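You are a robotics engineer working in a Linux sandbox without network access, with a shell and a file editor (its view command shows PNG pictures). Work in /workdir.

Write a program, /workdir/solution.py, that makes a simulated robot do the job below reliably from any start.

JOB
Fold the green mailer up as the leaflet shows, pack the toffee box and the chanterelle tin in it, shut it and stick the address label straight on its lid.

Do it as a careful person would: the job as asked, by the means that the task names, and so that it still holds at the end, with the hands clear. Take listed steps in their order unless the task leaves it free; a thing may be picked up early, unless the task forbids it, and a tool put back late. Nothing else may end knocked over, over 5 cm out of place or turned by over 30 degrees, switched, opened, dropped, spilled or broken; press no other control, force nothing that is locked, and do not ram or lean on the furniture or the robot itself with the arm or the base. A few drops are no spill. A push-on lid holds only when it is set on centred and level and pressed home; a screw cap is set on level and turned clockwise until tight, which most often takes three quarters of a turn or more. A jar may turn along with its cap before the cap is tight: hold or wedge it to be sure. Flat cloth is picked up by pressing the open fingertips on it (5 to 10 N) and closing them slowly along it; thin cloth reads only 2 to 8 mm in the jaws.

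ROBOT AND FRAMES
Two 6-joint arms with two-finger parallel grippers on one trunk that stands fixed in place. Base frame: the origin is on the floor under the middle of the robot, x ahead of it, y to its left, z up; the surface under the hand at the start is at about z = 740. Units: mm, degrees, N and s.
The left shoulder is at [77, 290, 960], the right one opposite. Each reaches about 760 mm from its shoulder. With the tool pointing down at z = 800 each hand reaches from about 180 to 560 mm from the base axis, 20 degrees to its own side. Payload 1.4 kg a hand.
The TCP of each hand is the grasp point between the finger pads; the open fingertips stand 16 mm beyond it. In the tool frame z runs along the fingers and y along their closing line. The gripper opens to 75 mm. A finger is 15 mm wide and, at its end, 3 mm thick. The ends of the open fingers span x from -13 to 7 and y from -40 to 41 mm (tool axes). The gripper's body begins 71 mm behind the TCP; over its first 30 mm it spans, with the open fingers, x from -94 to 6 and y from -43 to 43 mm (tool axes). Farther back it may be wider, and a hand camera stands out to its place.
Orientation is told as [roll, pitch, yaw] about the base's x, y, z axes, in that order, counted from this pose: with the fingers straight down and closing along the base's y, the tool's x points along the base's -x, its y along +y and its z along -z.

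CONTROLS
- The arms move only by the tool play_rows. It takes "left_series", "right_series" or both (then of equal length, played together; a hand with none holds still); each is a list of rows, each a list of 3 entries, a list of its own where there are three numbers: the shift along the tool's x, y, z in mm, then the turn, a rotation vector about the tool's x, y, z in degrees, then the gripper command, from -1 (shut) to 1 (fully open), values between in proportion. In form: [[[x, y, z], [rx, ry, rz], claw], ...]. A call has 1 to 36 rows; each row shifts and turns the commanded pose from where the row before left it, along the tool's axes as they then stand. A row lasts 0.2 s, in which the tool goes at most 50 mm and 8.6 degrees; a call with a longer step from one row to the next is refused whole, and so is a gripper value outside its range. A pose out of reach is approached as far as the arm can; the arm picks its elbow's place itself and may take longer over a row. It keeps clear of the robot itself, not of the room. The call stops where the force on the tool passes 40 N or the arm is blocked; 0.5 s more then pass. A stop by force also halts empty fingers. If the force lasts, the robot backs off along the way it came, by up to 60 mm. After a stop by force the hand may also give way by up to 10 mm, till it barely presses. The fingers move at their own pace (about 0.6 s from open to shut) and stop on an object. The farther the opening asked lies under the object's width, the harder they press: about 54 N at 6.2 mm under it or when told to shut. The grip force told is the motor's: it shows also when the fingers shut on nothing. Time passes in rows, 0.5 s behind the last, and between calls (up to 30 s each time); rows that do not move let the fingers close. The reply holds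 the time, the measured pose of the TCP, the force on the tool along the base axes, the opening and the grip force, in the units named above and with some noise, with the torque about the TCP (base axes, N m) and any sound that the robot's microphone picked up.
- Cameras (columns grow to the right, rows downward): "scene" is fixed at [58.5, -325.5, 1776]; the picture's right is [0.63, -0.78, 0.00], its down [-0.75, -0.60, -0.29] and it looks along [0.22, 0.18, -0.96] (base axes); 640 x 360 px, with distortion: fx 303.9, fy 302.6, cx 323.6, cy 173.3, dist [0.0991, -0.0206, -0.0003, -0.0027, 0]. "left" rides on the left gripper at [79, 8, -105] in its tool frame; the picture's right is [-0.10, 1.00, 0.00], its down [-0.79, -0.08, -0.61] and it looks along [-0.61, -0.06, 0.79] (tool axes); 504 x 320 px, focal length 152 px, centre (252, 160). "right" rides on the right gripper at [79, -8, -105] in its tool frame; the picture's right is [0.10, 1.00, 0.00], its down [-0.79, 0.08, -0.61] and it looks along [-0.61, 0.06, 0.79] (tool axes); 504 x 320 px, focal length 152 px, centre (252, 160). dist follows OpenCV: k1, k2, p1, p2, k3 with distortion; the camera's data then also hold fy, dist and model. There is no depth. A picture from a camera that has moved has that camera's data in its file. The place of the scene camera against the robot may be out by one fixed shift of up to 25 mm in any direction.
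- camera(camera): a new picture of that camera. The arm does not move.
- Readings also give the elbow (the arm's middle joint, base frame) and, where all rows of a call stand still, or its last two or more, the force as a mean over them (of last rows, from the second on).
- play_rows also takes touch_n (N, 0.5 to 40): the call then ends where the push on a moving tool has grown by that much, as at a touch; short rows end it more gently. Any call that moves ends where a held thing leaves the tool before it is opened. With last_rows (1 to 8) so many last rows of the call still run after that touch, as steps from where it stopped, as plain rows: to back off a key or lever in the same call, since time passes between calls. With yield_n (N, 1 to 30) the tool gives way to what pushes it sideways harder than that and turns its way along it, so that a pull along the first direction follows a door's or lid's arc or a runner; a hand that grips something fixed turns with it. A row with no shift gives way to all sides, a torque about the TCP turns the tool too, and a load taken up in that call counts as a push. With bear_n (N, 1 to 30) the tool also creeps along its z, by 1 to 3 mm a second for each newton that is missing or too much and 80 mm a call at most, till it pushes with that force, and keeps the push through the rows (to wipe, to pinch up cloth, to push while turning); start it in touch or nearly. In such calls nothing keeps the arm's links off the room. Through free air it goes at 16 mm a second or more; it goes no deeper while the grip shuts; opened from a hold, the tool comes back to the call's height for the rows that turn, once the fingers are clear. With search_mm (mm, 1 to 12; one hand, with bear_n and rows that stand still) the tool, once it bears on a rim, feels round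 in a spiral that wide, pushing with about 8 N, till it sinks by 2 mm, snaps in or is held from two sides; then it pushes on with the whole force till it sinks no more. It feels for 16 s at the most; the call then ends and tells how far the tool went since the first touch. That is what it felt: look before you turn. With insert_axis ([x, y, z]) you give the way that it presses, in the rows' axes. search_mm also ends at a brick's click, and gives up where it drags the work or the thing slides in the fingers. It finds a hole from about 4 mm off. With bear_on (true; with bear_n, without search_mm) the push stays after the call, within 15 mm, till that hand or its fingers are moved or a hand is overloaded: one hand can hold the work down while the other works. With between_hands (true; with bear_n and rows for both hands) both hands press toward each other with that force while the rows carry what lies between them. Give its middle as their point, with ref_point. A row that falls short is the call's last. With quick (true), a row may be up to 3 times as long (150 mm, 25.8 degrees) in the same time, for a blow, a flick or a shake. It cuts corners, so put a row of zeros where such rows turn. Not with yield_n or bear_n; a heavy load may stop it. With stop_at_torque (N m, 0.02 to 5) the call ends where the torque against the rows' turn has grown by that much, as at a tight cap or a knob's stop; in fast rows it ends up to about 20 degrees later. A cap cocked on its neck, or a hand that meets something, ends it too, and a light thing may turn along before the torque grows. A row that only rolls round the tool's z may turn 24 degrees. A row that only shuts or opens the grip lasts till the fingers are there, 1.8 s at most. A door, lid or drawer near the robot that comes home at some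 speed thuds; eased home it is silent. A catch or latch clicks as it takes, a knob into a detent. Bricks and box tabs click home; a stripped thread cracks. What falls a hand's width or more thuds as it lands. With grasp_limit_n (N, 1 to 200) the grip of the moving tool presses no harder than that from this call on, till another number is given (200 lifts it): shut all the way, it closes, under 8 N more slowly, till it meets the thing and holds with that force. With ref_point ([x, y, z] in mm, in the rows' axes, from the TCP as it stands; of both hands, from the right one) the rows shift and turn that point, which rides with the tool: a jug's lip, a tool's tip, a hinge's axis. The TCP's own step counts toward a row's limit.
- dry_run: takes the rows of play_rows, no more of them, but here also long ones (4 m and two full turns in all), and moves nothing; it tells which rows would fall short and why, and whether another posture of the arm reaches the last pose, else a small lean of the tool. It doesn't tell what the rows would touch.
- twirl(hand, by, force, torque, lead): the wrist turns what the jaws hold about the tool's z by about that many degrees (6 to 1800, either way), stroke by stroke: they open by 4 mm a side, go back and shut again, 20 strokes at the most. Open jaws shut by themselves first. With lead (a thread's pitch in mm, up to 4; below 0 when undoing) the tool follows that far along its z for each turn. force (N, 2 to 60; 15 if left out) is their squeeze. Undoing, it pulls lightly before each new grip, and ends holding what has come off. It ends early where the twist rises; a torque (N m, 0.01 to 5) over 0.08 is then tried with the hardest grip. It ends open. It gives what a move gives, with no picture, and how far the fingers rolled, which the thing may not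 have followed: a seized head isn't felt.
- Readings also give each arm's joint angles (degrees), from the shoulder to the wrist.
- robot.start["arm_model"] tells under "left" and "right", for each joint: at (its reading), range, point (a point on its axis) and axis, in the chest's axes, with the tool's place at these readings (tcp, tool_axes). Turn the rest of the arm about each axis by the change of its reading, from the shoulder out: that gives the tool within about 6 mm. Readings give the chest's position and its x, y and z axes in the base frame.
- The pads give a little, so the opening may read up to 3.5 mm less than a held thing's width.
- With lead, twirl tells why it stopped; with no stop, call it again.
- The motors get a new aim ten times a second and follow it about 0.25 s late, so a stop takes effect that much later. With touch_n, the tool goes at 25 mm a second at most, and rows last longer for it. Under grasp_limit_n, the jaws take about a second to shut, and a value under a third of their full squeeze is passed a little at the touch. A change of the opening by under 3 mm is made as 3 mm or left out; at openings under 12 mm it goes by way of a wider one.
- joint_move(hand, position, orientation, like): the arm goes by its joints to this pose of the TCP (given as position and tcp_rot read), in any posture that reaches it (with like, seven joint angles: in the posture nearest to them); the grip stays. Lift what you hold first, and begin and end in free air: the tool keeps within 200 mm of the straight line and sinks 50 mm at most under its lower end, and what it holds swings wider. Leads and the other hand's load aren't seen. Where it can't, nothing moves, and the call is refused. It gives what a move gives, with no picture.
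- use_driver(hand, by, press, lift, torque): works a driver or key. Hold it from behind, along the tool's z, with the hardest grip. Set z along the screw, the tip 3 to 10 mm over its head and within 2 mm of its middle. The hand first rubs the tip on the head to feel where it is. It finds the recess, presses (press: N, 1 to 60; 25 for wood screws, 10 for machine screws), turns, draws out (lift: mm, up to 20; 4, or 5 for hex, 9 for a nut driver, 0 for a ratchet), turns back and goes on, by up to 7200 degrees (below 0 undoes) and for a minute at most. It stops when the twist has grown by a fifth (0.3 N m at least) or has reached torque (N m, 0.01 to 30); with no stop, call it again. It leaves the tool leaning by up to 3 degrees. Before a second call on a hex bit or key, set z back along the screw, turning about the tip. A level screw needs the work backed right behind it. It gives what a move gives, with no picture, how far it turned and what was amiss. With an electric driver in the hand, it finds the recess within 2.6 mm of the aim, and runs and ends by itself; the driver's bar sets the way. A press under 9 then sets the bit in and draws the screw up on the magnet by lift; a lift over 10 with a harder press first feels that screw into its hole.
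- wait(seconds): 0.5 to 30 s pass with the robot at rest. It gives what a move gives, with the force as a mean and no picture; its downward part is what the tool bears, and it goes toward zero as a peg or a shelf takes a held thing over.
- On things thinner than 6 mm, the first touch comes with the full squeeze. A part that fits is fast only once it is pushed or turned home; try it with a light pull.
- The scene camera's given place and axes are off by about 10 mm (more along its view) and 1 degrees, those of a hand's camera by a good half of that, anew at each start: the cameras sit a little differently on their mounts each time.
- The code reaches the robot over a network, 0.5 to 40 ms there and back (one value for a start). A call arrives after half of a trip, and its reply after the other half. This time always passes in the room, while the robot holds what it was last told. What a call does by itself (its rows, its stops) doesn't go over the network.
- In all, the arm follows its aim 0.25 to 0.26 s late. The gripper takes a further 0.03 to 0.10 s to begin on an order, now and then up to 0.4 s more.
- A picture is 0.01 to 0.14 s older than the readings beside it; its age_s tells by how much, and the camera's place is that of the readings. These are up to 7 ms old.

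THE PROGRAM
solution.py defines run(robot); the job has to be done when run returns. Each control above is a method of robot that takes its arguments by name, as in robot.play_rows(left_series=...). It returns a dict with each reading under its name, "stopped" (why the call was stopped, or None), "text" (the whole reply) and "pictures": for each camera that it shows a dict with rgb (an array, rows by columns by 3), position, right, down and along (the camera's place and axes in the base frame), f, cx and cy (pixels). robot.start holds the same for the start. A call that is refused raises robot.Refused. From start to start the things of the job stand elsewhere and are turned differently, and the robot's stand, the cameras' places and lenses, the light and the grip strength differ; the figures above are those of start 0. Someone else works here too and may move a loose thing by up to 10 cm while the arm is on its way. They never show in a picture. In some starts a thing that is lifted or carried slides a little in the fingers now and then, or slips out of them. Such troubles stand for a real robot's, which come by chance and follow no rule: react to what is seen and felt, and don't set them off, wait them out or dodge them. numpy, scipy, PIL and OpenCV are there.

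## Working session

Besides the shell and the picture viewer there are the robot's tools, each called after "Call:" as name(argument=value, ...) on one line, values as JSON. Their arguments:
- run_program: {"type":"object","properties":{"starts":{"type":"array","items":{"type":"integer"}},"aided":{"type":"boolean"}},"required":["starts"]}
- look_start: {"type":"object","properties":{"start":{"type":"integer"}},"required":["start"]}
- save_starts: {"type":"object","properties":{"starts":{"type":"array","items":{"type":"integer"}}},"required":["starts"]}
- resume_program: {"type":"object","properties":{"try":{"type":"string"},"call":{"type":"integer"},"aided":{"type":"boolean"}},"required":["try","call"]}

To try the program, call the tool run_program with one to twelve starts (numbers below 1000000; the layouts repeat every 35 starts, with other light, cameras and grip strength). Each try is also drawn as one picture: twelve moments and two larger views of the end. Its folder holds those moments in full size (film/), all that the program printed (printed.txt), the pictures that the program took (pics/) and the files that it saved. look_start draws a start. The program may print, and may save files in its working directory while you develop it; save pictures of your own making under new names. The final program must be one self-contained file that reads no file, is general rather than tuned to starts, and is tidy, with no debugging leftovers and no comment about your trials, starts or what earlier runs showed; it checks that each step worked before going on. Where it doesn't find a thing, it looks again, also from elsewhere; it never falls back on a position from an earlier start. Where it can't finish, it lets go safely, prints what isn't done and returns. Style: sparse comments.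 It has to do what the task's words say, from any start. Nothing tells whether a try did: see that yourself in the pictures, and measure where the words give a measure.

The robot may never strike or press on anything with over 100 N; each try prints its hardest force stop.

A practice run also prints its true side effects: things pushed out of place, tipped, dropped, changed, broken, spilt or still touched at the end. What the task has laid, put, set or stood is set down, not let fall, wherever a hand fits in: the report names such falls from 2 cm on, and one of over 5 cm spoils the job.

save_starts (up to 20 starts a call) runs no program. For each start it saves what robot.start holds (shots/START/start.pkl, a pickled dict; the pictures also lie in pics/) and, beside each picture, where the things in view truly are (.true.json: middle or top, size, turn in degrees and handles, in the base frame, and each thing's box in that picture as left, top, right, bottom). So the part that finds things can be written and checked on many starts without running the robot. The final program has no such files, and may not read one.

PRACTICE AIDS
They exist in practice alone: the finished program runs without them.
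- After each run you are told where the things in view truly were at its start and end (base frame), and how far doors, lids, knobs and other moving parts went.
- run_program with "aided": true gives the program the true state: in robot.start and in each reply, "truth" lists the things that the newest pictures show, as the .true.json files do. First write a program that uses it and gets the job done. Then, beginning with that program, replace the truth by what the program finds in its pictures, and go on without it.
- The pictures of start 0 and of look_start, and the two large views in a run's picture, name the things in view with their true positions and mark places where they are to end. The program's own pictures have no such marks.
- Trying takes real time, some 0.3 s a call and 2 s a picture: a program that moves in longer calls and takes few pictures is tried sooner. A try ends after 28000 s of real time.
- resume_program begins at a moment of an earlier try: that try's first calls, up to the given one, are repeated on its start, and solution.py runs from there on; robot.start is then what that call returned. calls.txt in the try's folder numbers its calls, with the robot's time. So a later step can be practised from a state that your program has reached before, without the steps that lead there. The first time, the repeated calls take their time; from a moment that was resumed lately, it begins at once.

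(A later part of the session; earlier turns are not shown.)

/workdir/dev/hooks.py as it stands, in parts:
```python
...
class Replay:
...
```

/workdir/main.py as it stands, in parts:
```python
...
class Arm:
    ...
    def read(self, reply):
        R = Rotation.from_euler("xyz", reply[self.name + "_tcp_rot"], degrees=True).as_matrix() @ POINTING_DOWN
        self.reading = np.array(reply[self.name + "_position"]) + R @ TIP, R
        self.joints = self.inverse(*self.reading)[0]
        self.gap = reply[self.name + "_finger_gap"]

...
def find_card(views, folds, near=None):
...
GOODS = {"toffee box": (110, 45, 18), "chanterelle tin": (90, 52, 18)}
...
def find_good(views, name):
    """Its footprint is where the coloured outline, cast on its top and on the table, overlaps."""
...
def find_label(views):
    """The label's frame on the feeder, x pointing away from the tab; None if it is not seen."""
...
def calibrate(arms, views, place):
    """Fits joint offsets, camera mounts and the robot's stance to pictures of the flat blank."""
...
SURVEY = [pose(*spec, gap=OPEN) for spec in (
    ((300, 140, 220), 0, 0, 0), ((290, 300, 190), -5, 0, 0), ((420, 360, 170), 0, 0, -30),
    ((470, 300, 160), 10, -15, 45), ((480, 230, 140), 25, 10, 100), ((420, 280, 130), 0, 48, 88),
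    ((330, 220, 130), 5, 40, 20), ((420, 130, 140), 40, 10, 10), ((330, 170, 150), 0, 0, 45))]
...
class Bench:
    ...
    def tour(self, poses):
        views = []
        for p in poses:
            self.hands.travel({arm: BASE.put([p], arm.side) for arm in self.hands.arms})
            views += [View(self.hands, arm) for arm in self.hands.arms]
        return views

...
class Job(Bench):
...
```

```bash
cd /workdir; cat src/c_moves.py; cat dev/harness.py; cat dev/hooks.py; python3 /tmp/tab.py | head -60
```

```text
# --------------------------------------------------------------- the moves
# Told for the left hand, in the mailer's frame unless another is given.

LEFT, RIGHT = 1, -1
LOCAL = Frame(np.zeros(3), np.eye(3))
SIDEWAYS = LOCAL.sub((0, 30, 0), Z, -90)


class Stroke:
    """One piece of handwork: through the air to hover, then enter, work and leave."""

    def __init__(self, side, hover, enter, work=(), leave=(), frame=LOCAL, step=12):
        self.side, self.step = side, step
        self.hover, self.enter, self.work, self.leave = (frame.put(p, side) for p in (hover, enter, work, leave))
        self.poses = self.hover + self.enter + self.work + self.leave


def level(y, z, lean, push=0, down=0, pitch=0):
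    return pose((0, y, z), pitch, lean, force=(0, -push, -down))


def behind(hinge, angle, radius, lean, force=0, pitch=0):
    """The finger behind a wall that stands at this angle, pushing it on."""
    return level(hinge + radius * cos(angle) + 4 * sin(angle), radius * sin(angle) - 4 * cos(angle), lean,
                 force * sin(angle), -force * cos(angle), pitch)


def hold_down(side, y, lean):
    return Stroke(side, [level(y, 70, lean)], [level(y, 25, lean)],
                  [level(y, 8, lean), level(y, 3, lean, 0, 5), level(y, 3, lean, 0, 12), level(y, 3, lean, 2, 22)],
                  [level(y, 3, lean), level(y + 5, 85, lean)], SIDEWAYS, 8)


def nudge(side, hinge, length):
    """Lifts a flat flap by friction on its edge, so that it keeps a gap for a finger."""
    def lifting(angle, push):
        return level(hinge + 2 + length * cos(angle), 2 + length * sin(angle), min(-12, -2 - angle), push)

    edge = hinge + length
    return Stroke(side, [level(edge + 19, 60, -5)],
                  [level(edge + 18, 25, -12), level(edge + 9, 6, -12), level(edge + 9, 0, -12, 0, 12)],
                  [level(edge + 8, 0, -12, 0, 4), level(edge + 2, 0, -12, 3, 4), level(edge + 2, 0, -12, 12, 4)]
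                  + [lifting(angle, 12) for angle in np.linspace(0, 27, 8)[1:]],
                  [lifting(18, 6.6), lifting(9, 3.3), lifting(4, 0), level(edge + 18, 15, -12)], SIDEWAYS)


FRONT_HOLD, FRONT_NUDGE = hold_down(LEFT, 18, 45), nudge(RIGHT, HALF_DEPTH, WALL)
FRONT_RAISE = Stroke(
    RIGHT, [level(135, 40, 35)], [level(135, 15, 35), level(124.5, 2, 35), level(112.5, 2, 35)],
    [behind(HALF_DEPTH, angle, 52, 35, 4) for angle in (20, 40, 60, 80, 100, 120, 135, 146)],
    [behind(HALF_DEPTH, *spec) for spec in ((120, 52, 35, 2), (95, 52, 35), (70, 55, 35))] + [level(106, 95, 20)],
    SIDEWAYS, 15)
TUCK_HOLD, TUCK_NUDGE = hold_down(RIGHT, -170, 45), nudge(LEFT, TUCK_HINGE, TUCK)
BACK_HOLD = hold_down(RIGHT, 19, 19)
BACK_RAISE = Stroke(
    LEFT, [level(297, 40, 35)], [level(297, 15, 35), level(286.5, 2, 35), level(270.5, 2, 35)],
    [behind(HALF_DEPTH, *spec) for spec in (
        (15, 210, 35, 1), (30, 205, 45, 1), (45, 200, 60, 1), (60, 185, 63, 1), (72, 130, 63, 2), (78, 80, 58, 3),
        (85, 50, 55, 5), (100, 50, 53, 6))], [], SIDEWAYS, 15)


def crease_back(depth):
    """Presses the leaning back wall on down, so far that it springs back to upright."""
    pressing = zip((112, 124, 135, 145, 153, depth - 3, depth, depth, depth), (7, 9, 11, 13, 15, 17, 18, 18, 18))
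    return Stroke(LEFT, [], [], [behind(HALF_DEPTH, angle, 50, 50, force) for angle, force in pressing],
                  [behind(HALF_DEPTH, *spec) for spec in ((140, 50, 50, 6), (120, 50, 50, 2), (95, 50, 52), (70, 50, 58))]
                  + [level(147, 35, 55), level(235, 60, 40), level(260, 130, 15)], SIDEWAYS, 8)


def pinch_front(side, lean):
    def at(x, z, gap, down=0):
        return pose((x, 45 + (z - 29) * sin(lean), z), 0, lean, 90, gap, (0, 0, -down))
    return Stroke(side, [at(-62, 95, 36)], [at(-60, 29, 36)], [at(-60, 29, 0), at(-HALF_DEPTH, 29, 0, 8)],
                  [at(-HALF_DEPTH, 29, 36), at(-60, 105, 36)], step=15)


LEFT_PINCH, RIGHT_PINCH = pinch_front(LEFT, 15), pinch_front(RIGHT, 40)


def fold_ear(side, end, angle=0):
    """end: 1 for the back ear, -1 for the front one; angle: how it stands."""
    def at(angle, force=0, radius=38):
        return pose((end * (HALF_DEPTH - radius * sin(angle - 10)), 90 + radius * cos(angle - 10), 13),
                    np.interp(angle, [45, 120], [15, 30]) if end > 0 else 30, np.interp(angle, [-40, 20], [52, 45]),
                    force=(-end * force * cos(angle), -force * sin(angle), 0))

    first = min(angle, 0) - 22
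    outside = at(first - 3, 0, 60)
    return Stroke(side, [pose((outside.p[0], 175, 45), 25, 50)], [outside, at(first)],
                  [at(a, 2) for a in np.linspace(first + 15, 142, 12)],
                  [at(110, 1), at(90, 0, 42), at(70, 0, 52), at(90)._replace(p=vec(0, 150, 50))], step=15)


def level_ear(back):
    """Draws the back wall upright by its left ear, which would else stand in the side wall's way."""
    def at(angle, gap, z=40, down=0):
        return LOCAL.sub((HALF_DEPTH, 0, 0), Y, 90 - angle).put([pose((-36, 91, z), 33, gap=gap, force=(0, 0, -down))])[0]
    return Stroke(LEFT, [at(back, 45, 100)], [at(back, 45), at(back, 0)], [at(92, 0, down=2)],
                  [at(92, 30), at(88, 30, 100)], step=10)


def slip_under(side):
    return Stroke(side, [level(245, 45, 42, pitch=10)], [level(238, 6, 42, pitch=10), level(199, 5, 42, pitch=10)])


def astride(z, gap, down=0, pitch=50):
    """Astride a side wall; at full pitch the palm meets its ridge when the fingertips are 12 mm high."""
    return pose((34, RIDGE, z), pitch, gap=gap, force=(0, 0, -down))


def roll_wall(side):
    """Raises the outer wall and rolls the inner one over it with the open jaws, slowly and near the ridge."""
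    def rolling(angle, lean, gap=74, radius=42, force=3):
        at = min(angle / 2, 32), 89 - radius * sin(angle) + 5 * cos(angle), WALL + radius * cos(angle) + 5 * sin(angle)
        return pose(at, 30, lean, 0, gap, (0, -force * cos(angle), -force * sin(angle)), finger=-1)

    return Stroke(
        side, [],
        [behind(HALF_WIDTH, angle, 105, lean, force, pitch) for angle, pitch, lean, force in (
            (15, 10, 42, 1), (30, 10, 42, 1), (45, 15, 50, 1), (60, 20, 50, 1), (75, 25, 45, 1), (90, 30, 35, 2))]
        + [rolling(*spec) for spec in ((0, 35, 15), (5, 33, 30), (10, 30, 45), (15, 27, 60), (20, 24), (30, 20))],
        [rolling(angle, lean, 74, radius, force) for angle, lean, radius, force in (
            (45, 15, 36, 3), (60, 10, 28, 4), (75, 5, 24, 5), (90, 0, 23, 6), (105, 0, 24, 7), (115, 0, 30, 5), (115, 0, 40, 3))]
        + [astride(32, 74, 2, 33), astride(26, 74, 2, 38), astride(24, 55, 2, 44), astride(20, 40, 2, 45),
           astride(14, 23, 0, 45), astride(14, 0, 0, 45)],
        [astride(20, 40), shifted(astride(90, 40, pitch=35), -25 * X)], step=8)


def pinch_side(side):
    def at(x, z, gap, lean=0, down=0):
        return pose((x, RIDGE, z), 30, lean, 0, gap, (0, 0, -down))
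    return Stroke(side, [at(-10, 90, 45)], [at(0, 30, 45)], [at(0, 30, 0), at(0, 30, 0, -3, 6)],
                  [at(0, 30, 45), at(-10, 95, 45)], step=15)


SIDE_HOLD = pinch_side(LEFT)


def pick_up(tilt, gap):
    """In a frame whose y runs along the thing."""
    def at(z, gap):
        return pose((0, 0, z), 0, tilt, 90, gap)
    return Stroke(LEFT, [at(95, gap)], [at(35, gap), at(8, gap)], [at(8, 0)], [at(110, 0)])


def lay_in(tilt, height, gap):
    def at(x, y, z, gap=0, down=0):
        return pose((x, y, z), 0, tilt, 90, gap, (0, 0, -down))
    return Stroke(LEFT, [at(-10, 220, 110)], [at(-5, 0, 95)], [at(0, 0, height + 20), at(0, 0, height + 8, down=2)],
                  [at(0, 0, height + 8, gap), at(0, 0, 100, gap)])


def lid_frame(angle):
    """z runs up the lid, x out of its top; angle 0 is upright, 90 shut."""
    return LOCAL.sub((HALF_DEPTH, 0, 62.5), Y, -angle)


LID_WORK = 15


def at_lid_side(x, y, z, gap=0, force=(0, 0, 0), finger=0):
    return pose((x, y, z), 0, 66, 90, gap, force, finger)


def grab_lid(angle):
    """Takes the lid by its side and swings it from this angle to where its flaps are folded."""
    lid = lid_frame(angle)
    swing = zip(np.linspace(angle, LID_WORK, 8), [0] + [2] * 6 + [8])
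    return Stroke(RIGHT, lid.put([pose((10, 150, 60), 15, 60, 90, 70)]),
                  lid.put([pose((10, 110, 50), 8, 64, 90, 70), at_lid_side(8, 68, 42, 70), at_lid_side(0, 68, 42, 30),
                           at_lid_side(0, 68, 42)]),
                  [lid_frame(a).put([at_lid_side(0, 68, 42, force=(0, 0, -down))])[0] for a, down in swing],
                  lid_frame(LID_WORK).put([at_lid_side(0, 68, 42, 40), at_lid_side(0, 165, 80, 40)]), step=15)


def curling(angle, radius, force):
    """Inner finger's place across and beyond a lid flap's hinge, its push, and the opening that clears the lid."""
    force *= np.interp(angle, [-10, 15, 100, 130], [0, 1, 1, 0.7])
    return (4 * cos(angle) - radius * sin(angle), radius * cos(angle) + 4 * sin(angle),
            -force * cos(angle), -force * sin(angle), 60 if angle <= 90 else min(60, radius * sin(angle) + 22))


def fold_tuck():
    """The flap is left short of a right angle: its spring against the front wall keeps the lid shut."""
    def at(angle, radius=40, force=7.5):
        x, z, fx, fz, gap = curling(angle, radius, force)
        return pose((x, 20, LID_DEPTH + z), 5, 12, 90, gap, (fx, 0, fz), finger=-1)

    return Stroke(LEFT, [pose((30, 30, 180), 5, 12, 90, 60, finger=-1)], [at(-30)], [at(angle) for angle in np.linspace(-15, 120, 10)],
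                  [at(95, 40, 2), at(70, 40, 0), at(40, 50, 0), pose((0, 60, 180), 5, 12, 90, 60, finger=-1)],
                  lid_frame(LID_WORK), 10)


def fold_wing(side):
    def at(angle, radius, force):
        x, y, fx, fy, gap = curling(angle, radius, force)
        return at_lid_side(x, LID_HALF_WIDTH + y, 46, gap, (fx, fy, 0), finger=-1)

    return Stroke(side, [at_lid_side(40, 165, 70, 50, finger=-1)], [at_lid_side(38, 118, 46, 50, finger=-1), at(-15, 40, 0)],
                  [at(angle, np.interp(angle, [75, 135], [40, 30]), 4.5) for angle in (5, 15, 25, 35, 48, 62, 78, 95, 115, 135)]
                  + [at_lid_side(-6, 60, 46, 24), at_lid_side(-1.5, 57, 46)],
                  [at(150, 25, 0), at(120, 25, 0), at(90, 25, 0), pose((-25, 150, 70), 10, 60, 90, 50, finger=-1)],
                  lid_frame(LID_WORK), 10)


def behind_box(out, y, z, down=0):
    return pose((HALF_DEPTH + 6.5 + out, y, z), -8, 45, force=(0, 0, -down))


BACKSTOP = Stroke(LEFT, [behind_box(25, 120, 100)], [behind_box(18, 20, 14), behind_box(-4, 20, 8)],
                  [behind_box(-4, 20, 0, 5), behind_box(-4, 20, 0, 12)],
                  [behind_box(0, 20, 4), behind_box(18, 20, 16), behind_box(25, 120, 100)], step=8)


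def tuck_in(lid, tuck):
    """The front finger draws the lid down by its flap and bends that past the front wall; the rear one takes over."""
    def at(lid, tuck, slack, force=(0, 0, 0), above=0):
        flap, pitch = lid_frame(lid).sub((0, 0, LID_DEPTH), Y, -tuck), max(lid + tuck / 2 - 90, 5)
        gap = (33 * sin(tuck) + 3) / cos(lid - pitch) + slack
        return pose(flap.world((2.5 + above, -12, 33)), pitch, 27, 90, gap, flap.R @ force, finger=-1)

    drawing = [at(angle, 86, 14, (-3.5, 0, 0.5)) for angle in np.arange(lid + 3, 45, 7)]
    first = max(lid, 45)
    return Stroke(RIGHT, [at(lid, tuck, 20, above=40)], [at(lid, tuck, 20, above=10)] + drawing,
                  [at(*spec, (-4, 0, 1)) for spec in ((first, 92, 14), (first, 105, 12), (first + 1, 118, 10), (54, 118, 9))]
                  + [at(*spec, (-2.5, 0, 3)) for spec in ((58, 118, 7), (62, 116, 3), (66, 113, -1), (70, 110, -2))], step=8)


def press_lid():
    """The rear finger takes the lid on down while the front one passes outside the box."""
    def at(lid, pitch, gap, force, above=0):
        frame = lid_frame(lid)
        return pose(frame.world((2.5 + above, -5, 76)), pitch, 27, 90, gap, -force * frame.R[:, 0], finger=1)

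    return Stroke(RIGHT, [at(70, 15, OPEN, 0, 45)], [at(70, 15, OPEN, 0, 10)],
                  [at(*spec) for spec in ((71, 35, 38, 4), (72, 25, 44, 5), (74, 15, 54, 6), (77, 15, 70, 7), (84, 15, 70, 9),
                                          (90, 15, 70, 11), (90, 15, 70, 18))],
                  [at(90, 15, 70, 0), at(90, 15, 70, 0, 60)], step=6)


def peel(pitch, yaw):
    """In the label's frame: the near finger bends the tab up, the jaws take it and draw the label off."""
    def at(x, z, gap):
        return pose((TAB - LABEL_LENGTH / 2 + x, 0, z), pitch, 0, yaw, gap, finger=-np.sign(yaw))
    return Stroke(RIGHT, [at(-42, 70, 60)], [at(-38, -18, 60), at(-18, -18, 60)],
                  [at(-14, -8, 50), at(-10, 0, 35), at(-6, 5, 20), at(-4, 7, 10), at(-3, 7, 0)],
                  [at(-3, 20, 0), at(10, 50, 0), at(35, 85, 0), at(35, 130, 0)], step=5)


LABEL_PLACE = vec(0, -19, LID_HEIGHT)


def lay_label(yaw):
    """The hanging label's far edge sticks first; the hand then sinks toward the front and slips off."""
    R = LOCAL.put([pose((0, 0, 0), 25, 0, yaw)], RIGHT)[0].R
    touch = (LABEL_PLACE + X * LABEL_LENGTH / 2 - R @ (97 * Z)) * (1, -1, 1)

    def at(x, z, gap=0):
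        return pose((touch[0] + x, touch[1], LID_HEIGHT + z), 25, 0, yaw, gap)

    high = touch[2] - LID_HEIGHT
    return Stroke(RIGHT, [at(0, high + 30)], [at(0, high + 8), at(0, high - 3)],
                  [at(-10, 75), at(-24, 53), at(-36, 32), at(-44, 17)],
                  [at(-44, 17, 16), at(-58, 11, 16), at(-66, 9, 16), at(-90, 9, 16), at(-110, 70, 16)], step=4)


def on_lid(x, y, z, down=0):
    return pose((x, y, LID_HEIGHT + z), 0, 55, 90, force=(0, 0, -down))


BOX_HOLD = Stroke(LEFT, [on_lid(35, 130, 70)], [on_lid(35, 62, 12), on_lid(35, 62, -2)], [on_lid(35, 62, -2, 12)],
                  [on_lid(35, 62, -2), on_lid(35, 70, 40)], step=8)


def wipe(across):
    y = LABEL_PLACE[1] + across
    return Stroke(LEFT, [on_lid(45, y, 30)], [on_lid(45, y, 5), on_lid(45, y, 0, 6)], [on_lid(-50, y, 0, 6)],
                  [on_lid(-50, y, 30)], step=10)


def beside_box(out, z, push=0):
    return pose((0, HALF_WIDTH + 3 + out, z), 0, 20, force=(0, -push, 0))


# dev solution: exec'd from solution.py. Pickles the Job after each step so that resume_program can go on from there.
import sys,importlib,numpy as np
sys.path.insert(0,'/workdir'); sys.dont_write_bytecode=True
import main; importlib.reload(main)
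exec(open('/workdir/dev/hooks.py').read())
from main import *
LOG=open('log.txt','w')
def log(*a): print(*a,file=LOG,flush=True)
def short(n): return ''.join(w[0] for w in n.split()) if ' ' in n else n[:2]
TN={'front':'front wall','back':'back wall','lid':'lid','tuck':'tuck flap'}
for h in('left','right'): TN.update({f'{h} front ear':f'{h} front ear',f'{h} back ear':f'{h} back ear',f'{h} wing':f'{h} lid wing',f'{h} outer':f'{h} outer wall',f'{h} ridge':f'{h} wall top',f'{h} inner':f'{h} inner wall'})
def truth(r):
    m=r.truth.get('green mailer'); return np.array([*m['centre'][:2],wrap(m['yaw']+90)]) if m else np.zeros(3)
def tfolds(r): return ' '.join(f"{short(k)}{r.truth[v]['now']:.0f}" for k,v in TN.items() if v in r.truth and abs(r.truth[v]['now'])>1)
_fit=main.fit_card; FIT=[]
VIEWS=[]
def fit_card2(*a):
    o=_fit(*a); FIT.append(o); VIEWS[:]=a[0]; return o
main.fit_card=fit_card2
_look=Bench.look
def look(s,scans=(),anywhere=False):
    FIT.clear(); t0=time.time(); before=s.mailer.place; f0=dict(s.folds); ok=_look(s,scans,anywhere); r=s.hands.robot; e=s.mailer.place-truth(r); e[2]=wrap(e[2]); d=s.mailer.place-before; d[2]=wrap(d[2])
    log(f' [{r.n}] look',ok,s.mailer.place.round(),'d',d.round(),'err',e.round(),[(int(f[2]),round(float(f[3]),2)) for f in FIT],
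        ' '.join(f"{short(k)}{v:.0f}/{r.truth.get(TN[k],{}).get('now',np.nan):.0f}" for k,v in s.folds.items() if k.split()[-1] not in('ridge','inner')))
    pickle.dump(dict(views=[(v.arm,v.joints,v.rgb.astype(np.uint8),v.hidden,v.table,v.focal,v.centre) for v in VIEWS],before=before,f0=f0,place=s.mailer.place,folds=s.folds,scans=scans,truth=r.truth),open(f'look{r.n}.pk','wb'))
    return ok
Bench.look=look
_play=Hands.play
def play(s,paths,**k):
    ok=_play(s,paths,**k); r=s.robot
    for a in paths:
        if np.linalg.norm(a.goal.force)>0 or not ok:
            log(f' [{r.n}]',a.name[0],'' if ok else 'FAILED','off',(a.now.p-a.goal.p).round(1),'F',a.goal.force.round(),'felt',np.round(r.last.get(a.name+'_contact_force',[0])),'gap',a.gap)
    return ok
Hands.play=play
def labinfo(r):
    t=r.truth['address label']; M=Frame.on_table(*truth(r)); return f"label {M.local(t['centre']).round()} {wrap(t['yaw']+90-M.heading)} {t['foot_top_z']} lid {r.truth['lid']['now']}"
def goodsinfo(r):
    M=Frame.on_table(*truth(r)); return ' '.join(f"{n[:3]}{M.local(r.truth[n]['centre']).round()}{wrap(r.truth[n]['yaw']-M.heading):.0f}" for n in GOODS if n in r.truth)
def mprint(*a): log('!!',f'[{RR[0].n}]',*a)
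main.print=mprint; RR=[None]
_sg=Job.see_good
def see_good(s,name):
    o=_sg(s,name); r=s.hands.robot; t=r.truth[name]; log(f' [{r.n}] good',name[:3],o,s.goods[name].place.round(),'err',(s.goods[name].origin[:2]-t['centre'][:2]).round(),round((s.goods[name].heading-t['yaw']+90)%180-90)); return o
Job.see_good=see_good
_sl=Job.see_label
def see_label(s):
    o=_sl(s); r=s.hands.robot; t=r.truth['address label']; log(f' [{r.n}] label',o,s.label.place.round(),'err',(s.label.origin[:2]-t['centre'][:2]).round(),round(wrap(s.label.heading-t['yaw']-90),1),s.peeling()); return o
Job.see_label=see_label
_w=View.whiteness
def whiteness(s,l): o=_w(s,l); log('  whiteness',round(o,2)); return o
View.whiteness=whiteness
def dev(robot,last=99,state=None):
    if state:
        d=sorted(glob.glob(f'/workdir/runs/{state[0]:03d}_*'+(f'start{state[2]}' if len(state)>2 else '')))[0]
        job,n,tr=pickle.load(open(f'{d}/step{state[1]}.pk','rb')); r=Rec(robot,n); r.truth={**tr,**r.truth}; job.hands.robot=r; first=state[1]+1
        for a in job.hands.arms: a.table=getattr(a,'table',np.array([215,196,166.] if a.side>0 else [175,163,137.]))
        if not hasattr(job.site,'edges'): job.site.edges=np.array([[-1,0,255.],[0,1,-430]])
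        for side,k in job.holds.items():
            for v in vars(main).values():
                if isinstance(v,Stroke) and v.side==k.side and len(v.poses)==len(k.poses) and np.allclose([p.p for p in v.poses],[p.p for p in k.poses]): job.holds[side]=v
    else: r=Rec(robot); job=Job(r); first=0
    RR[0]=r
    if not hasattr(job,'worked'): job.worked=[]
    if 'walls' in getattr(job,'places',{}): job.places['nudging']=job.places['front wall']=job.places['back wall']=job.places['walls']
    try:
        for i,(what,step) in list(enumerate(job.steps()))[first:last+1]:
            t0=time.time(); log('==',i,what); ok=job.attempt(step)
            log('##',i,'ok' if ok else 'FAIL',f'@{r.n} {time.time()-t0:.0f}s',truth(r),tfolds(r) if i>1 else '',labinfo(r) if i>11 else '',goodsinfo(r) if i in(8,9) else '')
            if not ok or i==min(last,len(job.steps())-1): print(i,'ok' if ok else 'FAIL',r.n,labinfo(r) if i>11 else '')
            if i==0 and ok: log({k:v.round() for k,v in job.places.items()},'label',job.label.place,{k:v.place for k,v in job.goods.items()},'err',job.mailer.place-truth(r))
            if not ok: break
            job.hands.robot=None; pickle.dump((job,r.n,r.truth),open(f'step{i}.pk','wb')); job.hands.robot=r
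        else:
            if last==99: job.attempt(job.withdraw)
    finally: r.save()
def auto(robot,last=99,states=()):
    """fresh start, or resume: picks the saved step (run,step,start) whose hands stand where the robot's do"""
    if 'arm_model' in robot.start and not states: return dev(robot,last)
    best=(1e9,None)
    for st in states:
        d=sorted(glob.glob(f'/workdir/runs/{st[0]:03d}_*start{st[2]}'))[0]; job=pickle.load(open(f'{d}/step{st[1]}.pk','rb'))[0]
        best=min(best,(sum(norm(a.reading[0]-a.reading[1]@TIP-robot.start[a.name+'_position']) for a in job.hands.arms),st))
    log('resume match',best)
    dev(robot,last,best[1] if best[0]<6 else None)
import pickle,glob,time,os
np.set_printoptions(precision=1,suppress=True,linewidth=170)
class Rec:
    def __init__(s,robot,n=0):
        s.r=robot; s.n=n; s.Refused=robot.Refused; s.log=[]; s.truth={}
        s.start=dict(robot.start); s.note(s.start)
        if 'arm_model' not in s.start: s.start['arm_model']=pickle.load(open('/workdir/shots/10/start.pkl','rb'))['arm_model']
    def note(s,r):
        s.last=r
        s.seen={t['name'].replace('green mailer ',''):t for t in r.get('truth',[])}; s.truth.update(s.seen)
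    def __getattr__(s,name):
        if name.startswith('__'): raise AttributeError(name)
        def call(**kw):
            r=getattr(s.r,name)(**kw); s.n+=1; s.note(r)
            s.log.append((name,kw,r))
            extra=[l for l in r['text'].split('\n') if l and not l.startswith(('clock','left_','right_','chest','left joints','right joints','stops so far'))]
            if extra and name!='camera': log('  >',s.n,[e[:160] for e in extra])
            return r
        return call
    def save(s): pickle.dump((s.start,s.log),open('rec.pk','wb'))
class Replay:
    Refused=RuntimeError
    def __init__(s,run):
        s.start,s.log=pickle.load(open(run+'/rec.pk','rb')); s.i=0
    def __getattr__(s,name):
        def call(**kw):
            n,k,r=s.log[s.i]; s.i+=1; assert n==name,(n,name,s.i); return r
        return call
 0 [315, -50, 741]    -88 [186, 113, 3]  lid    2 [475, 174, 749]   -153 [110, 45, 18]  [362, 327, 749]      1 [90, 52, 18]   [268, -418, 815]  -113 [76, 114, 0]   [58, -325, 1776] 303 151.7 959
 1 [400, 17, 741]      14 [186, 113, 3]  lid  104 [461, 317, 749]    -91 [110, 45, 18]  [305, 362, 749]   -100 [90, 52, 18]   [240, -363, 815]  -107 [76, 114, 0]   [-529, -881, 2031] 493 151.7 960
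 2 [548, -29, 741]    120 [186, 113, 3]  lid -150 [450, 341, 749]    -72 [110, 45, 18]  [338, 261, 749]   -165 [90, 52, 18]   [485, -396, 815]   -53 [76, 114, 0]   [229, -1068, 1532] 493 151.7 959
 3 [444, -81, 741]    -67 [186, 113, 3]  lid   23 [459, 329, 749]     -9 [110, 45, 18]  [511, 172, 749]   -112 [90, 52, 18]   [464, -414, 815]   -82 [76, 114, 0]   [79, -1312, 1891] 493 151.7 960
 4 [455, 11, 741]    -105 [186, 113, 3]  lid  nan [608, 248, 749]   -173 [110, 45, 18]  [395, 333, 749]    -52 [90, 52, 18]   [598, -357, 815]   -74 [76, 114, 0]   [245, 714, 1924] 458 151.7 960
 5 [397, 9, 741]     -145 [186, 113, 3]  lid  -54 [573, 321, 749]     46 [110, 45, 18]  [404, 250, 749]   -150 [90, 52, 18]   [403, -365, 815]  -118 [76, 114, 0]   [295, 641, 1458] 404 151.7 960
 6 [507, 142, 741]   -164 [186, 113, 3]  lid  -74 [558, 404, 749]   -133 [110, 45, 18]  [369, 421, 749]   -119 [90, 52, 18]   [399, -291, 815]   -70 [76, 114, 0]   [192, -563, 1518] 350 151.7 960
 7 [465, -100, 741]   -86 [186, 113, 3]  lid    4 [620, 238, 749]    -25 [110, 45, 18]  [416, 262, 749]   -162 [90, 52, 18]   [392, -425, 815]  -105 [76, 114, 0]   [-119, 729, 1675] 493 151.7 960
 8 [393, 36, 741]    -130 [186, 113, 3]  lid  nan [516, 339, 749]    170 [110, 45, 18]  [362, 292, 749]    -56 [90, 52, 18]   [452, -413, 815]  -103 [76, 114, 0]   [341, -707, 1530] 409 151.7 960
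 9 [406, 167, 741]    -58 [186, 113, 3]  lid   32 [448, 443, 749]   -116 [110, 45, 18]  [265, 455, 749]   -108 [90, 52, 18]   [361, -348, 815]   -53 [76, 114, 0]   [7, 897, 1854] 467 151.7 959
10 [448, 16, 741]    -179 [186, 113, 3]  lid  -90 [595, 214, 749]    -37 [110, 45, 18]  [458, 313, 749]    -46 [90, 52, 18]   [569, -438, 815]   -77 [76, 114, 0]   [271, 693, 1374] 362 151.7 960
11 [368, -53, 741]   -170 [186, 113, 3]  lid  -79 [458, 122, 749]   -166 [110, 45, 18]  [310, 124, 749]   -162 [90, 52, 18]   [299, -443, 815]  -107 [76, 114, 0]   [190, 644, 1797] 493 151.7 960
12 [516, 137, 741]    165 [186, 113, 3]  lid -105 [545, 323, 749]   -148 [110, 45, 18]  [365, 365, 749]     71 [90, 52, 18]   [533, -354, 815]   -76 [76, 114, 0]   [441, 824, 1361] 377 151.7 960
13 [358, -89, 741]    -75 [186, 113, 3]  lid   15 [435, 302, 749]    -33 [110, 45, 18]  [321, 255, 749]     86 [90, 52, 18]   [394, -426, 815]   -70 [76, 114, 0]   [157, 664, 1355] 493 151.7 960
14 [463, 39, 741]     -13 [186, 113, 3]  lid   77 [394, 369, 749]     76 [110, 45, 18]  [461, 522, 749]    149 [90, 52, 18]   [345, -230, 815]   -74 [76, 114, 0]   [212, 1038, 1802] 493 151.7 960
15 [386, 220, 741]     42 [186, 113, 3]  lid  132 [600, 389, 749]    117 [110, 45, 18]  [447, 499, 749]    -53 [90, 52, 18]   [372, -274, 815]   -96 [76, 114, 0]   [91, 1129, 1574] 493 151.7 959
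16 [571, 8, 741]       84 [186, 113, 3]  lid  174 [544, 350, 749]     96 [110, 45, 18]  [412, 383, 749]    139 [90, 52, 18]   [437, -359, 815]  -123 [76, 114, 0]   [378, -785, 1391] 392 151.7 960
17 [432, -74, 741]    118 [186, 113, 3]  lid -151 [501, 246, 749]     99 [110, 45, 18]  [377, 292, 749]     -5 [90, 52, 18]   [404, -374, 815]   -83 [76, 114, 0]   [233, -781, 1352] 480 151.7 960
18 [512, 132, 741]     62 [186, 113, 3]  lid  153 [685, 481, 749]    -49 [110, 45, 18]  [531, 426, 749]     10 [90, 52, 18]   [614, -210, 815]   -65 [76, 114, 0]   [-572, 1454, 2230] 493 151.7 960
19 [389, 52, 741]    -116 [186, 113, 3]  lid  nan [443, 344, 749]    -28 [110, 45, 18]  [292, 285, 749]     68 [90, 52, 18]   [361, -477, 815]   -60 [76, 114, 0]   [17, -794, 1368] 402 151.7 960
20 [407, -102, 741]     0 [186, 113, 3]  lid   89 [441, 236, 749]    -38 [110, 45, 18]  [316, 350, 749]     84 [90, 52, 18]   [399, -331, 815]   -88 [76, 114, 0]   [235, -746, 1359] 493 151.7 960
21 [396, 48, 741]      93 [186, 113, 3]  lid -177 [487, 345, 749]    156 [110, 45, 18]  [318, 368, 749]     52 [90, 52, 18]   [234, -234, 815]   -96 [76, 114, 0]   [328, -690, 1412] 475 151.7 960
22 [460, -41, 742]    -87 [186, 113, 3]  lid  nan [387, 278, 749]    112 [110, 45, 18]  [277, 209, 749]     48 [90, 52, 18]   [337, -423, 815]   -93 [76, 114, 0]   [335, 508, 1592] 405 151.7 960
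23 [393, -118, 741]  -104 [186, 113, 3]  lid  -13 [485, 296, 749]    -80 [110, 45, 18]  [368, 184, 749]     90 [90, 52, 18]   [516, -381, 815]  -119 [76, 114, 0]   [-113, 1096, 1905] 493 151.7 960
24 [354, -96, 741]    -92 [186, 113, 3]  lid   -2 [631, 183, 749]     -8 [110, 45, 18]  [513, 121, 749]     71 [90, 52, 18]   [553, -372, 815]   -72 [76, 114, 0]   [160, -569, 1574] 438 151.7 959
25 [322, 131, 741]   -158 [186, 113, 3]  lid  -68 [463, 336, 749]    -64 [110, 45, 18]  [288, 382, 749]    -25 [90, 52, 18]   [314, -314, 815]  -106 [76, 114, 0]   [171, 805, 1372] 491 151.7 960
26 [401, 37, 741]    -155 [186, 113, 3]  lid  -65 [376, 330, 749]    -50 [110, 45, 18]  [258, 207, 749]     10 [90, 52, 18]   [405, -388, 815]   -52 [76, 114, 0]   [-584, -1604, 1990] 493 151.7 959
27 [511, 55, 741]      41 [186, 113, 3]  lid  132 [280, 425, 749]    -58 [110, 45, 18]  [380, 470, 749]    103 [90, 52, 18]   [398, -362, 815]  -126 [76, 114, 0]   [-90, 919, 1784] 493 151.7 960
28 [390, -7, 741]     -85 [186, 113, 3]  lid  nan [438, 402, 749]    180 [110, 45, 18]  [559, 314, 749]     11 [90, 52, 18]   [548, -293, 815]   -81 [76, 114, 0]   [394, -700, 1311] 419 151.7 959
29 [415, 198, 741]   -130 [186, 113, 3]  lid  nan [543, 460, 749]     -8 [110, 45, 18]  [374, 446, 749]   -122 [90, 52, 18]   [376, -217, 815]   -92 [76, 114, 0]   [-232, 1387, 1720] 493 151.7 960
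30 [368, -82, 741]    -97 [186, 113, 3]  lid  nan [546, 130, 749]    142 [110, 45, 18]  [299, 189, 749]     34 [90, 52, 18]   [309, -405, 815]  -121 [76, 114, 0]   [72, -834, 1349] 477 151.7 960
31 [401, 155, 741]   -105 [186, 113, 3]  lid  -15 [585, 331, 749]   -172 [110, 45, 18]  [565, 503, 749]   -173 [90, 52, 18]   [538, -251, 815]   -90 [76, 114, 0]   [57, -1086, 1953] 493 151.7 960
32 [478, 23, 741]      19 [186, 113, 3]  lid  109 [619, 305, 749]    179 [110, 45, 18]  [460, 387, 749]     93 [90, 52, 18]   [372, -348, 815]  -111 [76, 114, 0]   [294, -685, 1526] 365 151.7 960
33 [416, -94, 741]    -79 [186, 113, 3]  lid   11 [608, 235, 749]     98 [110, 45, 18]  [373, 217, 749]     54 [90, 52, 18]   [550, -446, 815]   -69 [76, 114, 0]   [347, -707, 1555] 354 151.7 960
34 [423, 106, 741]    -74 [186, 113, 3]  lid  nan [672, 307, 749]   -172 [110, 45, 18]  [517, 452, 749]    -31 [90, 52, 18]   [597, -203, 815]  -117 [76, 114, 0]   [295, 1029, 1689] 493 151.7 959
35 [315, -50, 741]    -88 [186, 113, 3]  lid    2 [475, 174, 749]   -153 [110, 45, 18]  [362, 327, 749]      1 [90, 52, 18]   [268, -418, 815]  -113 [76, 114, 0]   [302, -848, 1429] 474 151.7 960
36 [400, 17, 741]      14 [186, 113, 3]  lid  104 [461, 317, 749]    -91 [110, 45, 18]  [305, 362, 749]   -100 [90, 52, 18]   [240, -363, 815]  -107 [76, 114, 0]   [-202, 1638, 2215] 493 151.7 960
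37 [548, -29, 741]    120 [186, 113, 3]  lid -150 [450, 341, 749]    -72 [110, 45, 18]  [338, 261, 749]   -165 [90, 52, 18]   [485, -396, 815]   -53 [76, 114, 0]   [108, -971, 1628] 493 151.7 960
70 [315, -50, 741]    -88 [186, 113, 3]  lid  nan [475, 174, 749]   -153 [110, 45, 18]  [362, 327, 749]      1 [90, 52, 18]   [268, -418, 815]  -113 [76, 114, 0]   [294, -634, 1661] 370 151.7 960
71 [400, 17, 741]      14 [186, 113, 3]  lid  104 [461, 317, 749]    -91 [110, 45, 18]  [305, 362, 749]   -100 [90, 52, 18]   [240, -363, 815]  -107 [76, 114, 0]   [159, 712, 1454] 386 151.7 959
```

```bash
cd /workdir; ls runs | tail -8; ls runs/100_start66 | head -30; cat runs/100_start66/log.txt | cut -c1-200 | head -30; cat > /tmp/r66.py <<'E'
import sys; sys.path.insert(0,'/workdir')
import main; from main import *
exec(open('/workdir/dev/hooks.py').read())
run=sys.argv[1]
r=Replay(run); job=Job(r)
views=job.tour(SURVEY)
place,share=calibrate(job.hands.arms,views,find_card(views[:4],{}))
print(place,share)
lab=find_label(views[1:8:2]) or find_label(views[1::2]); print('label',lab and lab.place)
for n in GOODS:
    g=find_good(views,n); print(n,g and g.place)
    for i,v in enumerate(views):
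        g=find_good([v],n)
        if g: print('   ',i,g.place)
im=np.vstack([np.hstack([v.rgb for v in views[0::2][k*3:k*3+3]]) for k in range(3)]).astype(np.uint8)
cv2.imwrite('/tmp/a.png',im[...,::-1])
E
python3 /tmp/r66.py runs/100_start66
```

```text
099_start38
099_start42
099_start47
099_start5
100_start50
100_start53
100_start66
100_start69
calls.txt
film
film.png
log.txt
pics
printed.txt
rec.pk
solution.py
== 0 find the mailer, the goods and the label
!! [27] Setback: the label or one of the goods was not found.
!! [54] Setback: the label or one of the goods was not found.
!! [81] Setback: the label or one of the goods was not found.
## 0 FAIL @81 162s [401. 155. -15.]   
[398.3 164.2 -13.8] 0.9082781456953642
label [ 548.5 -237.7    1.7]
toffee box [580.3 344.2   9.1]
    6 [580.3 344.2   9.1]
    12 [574.5 343.2   9.3]
    16 [576.5 344.4   8.8]
chanterelle tin None
```

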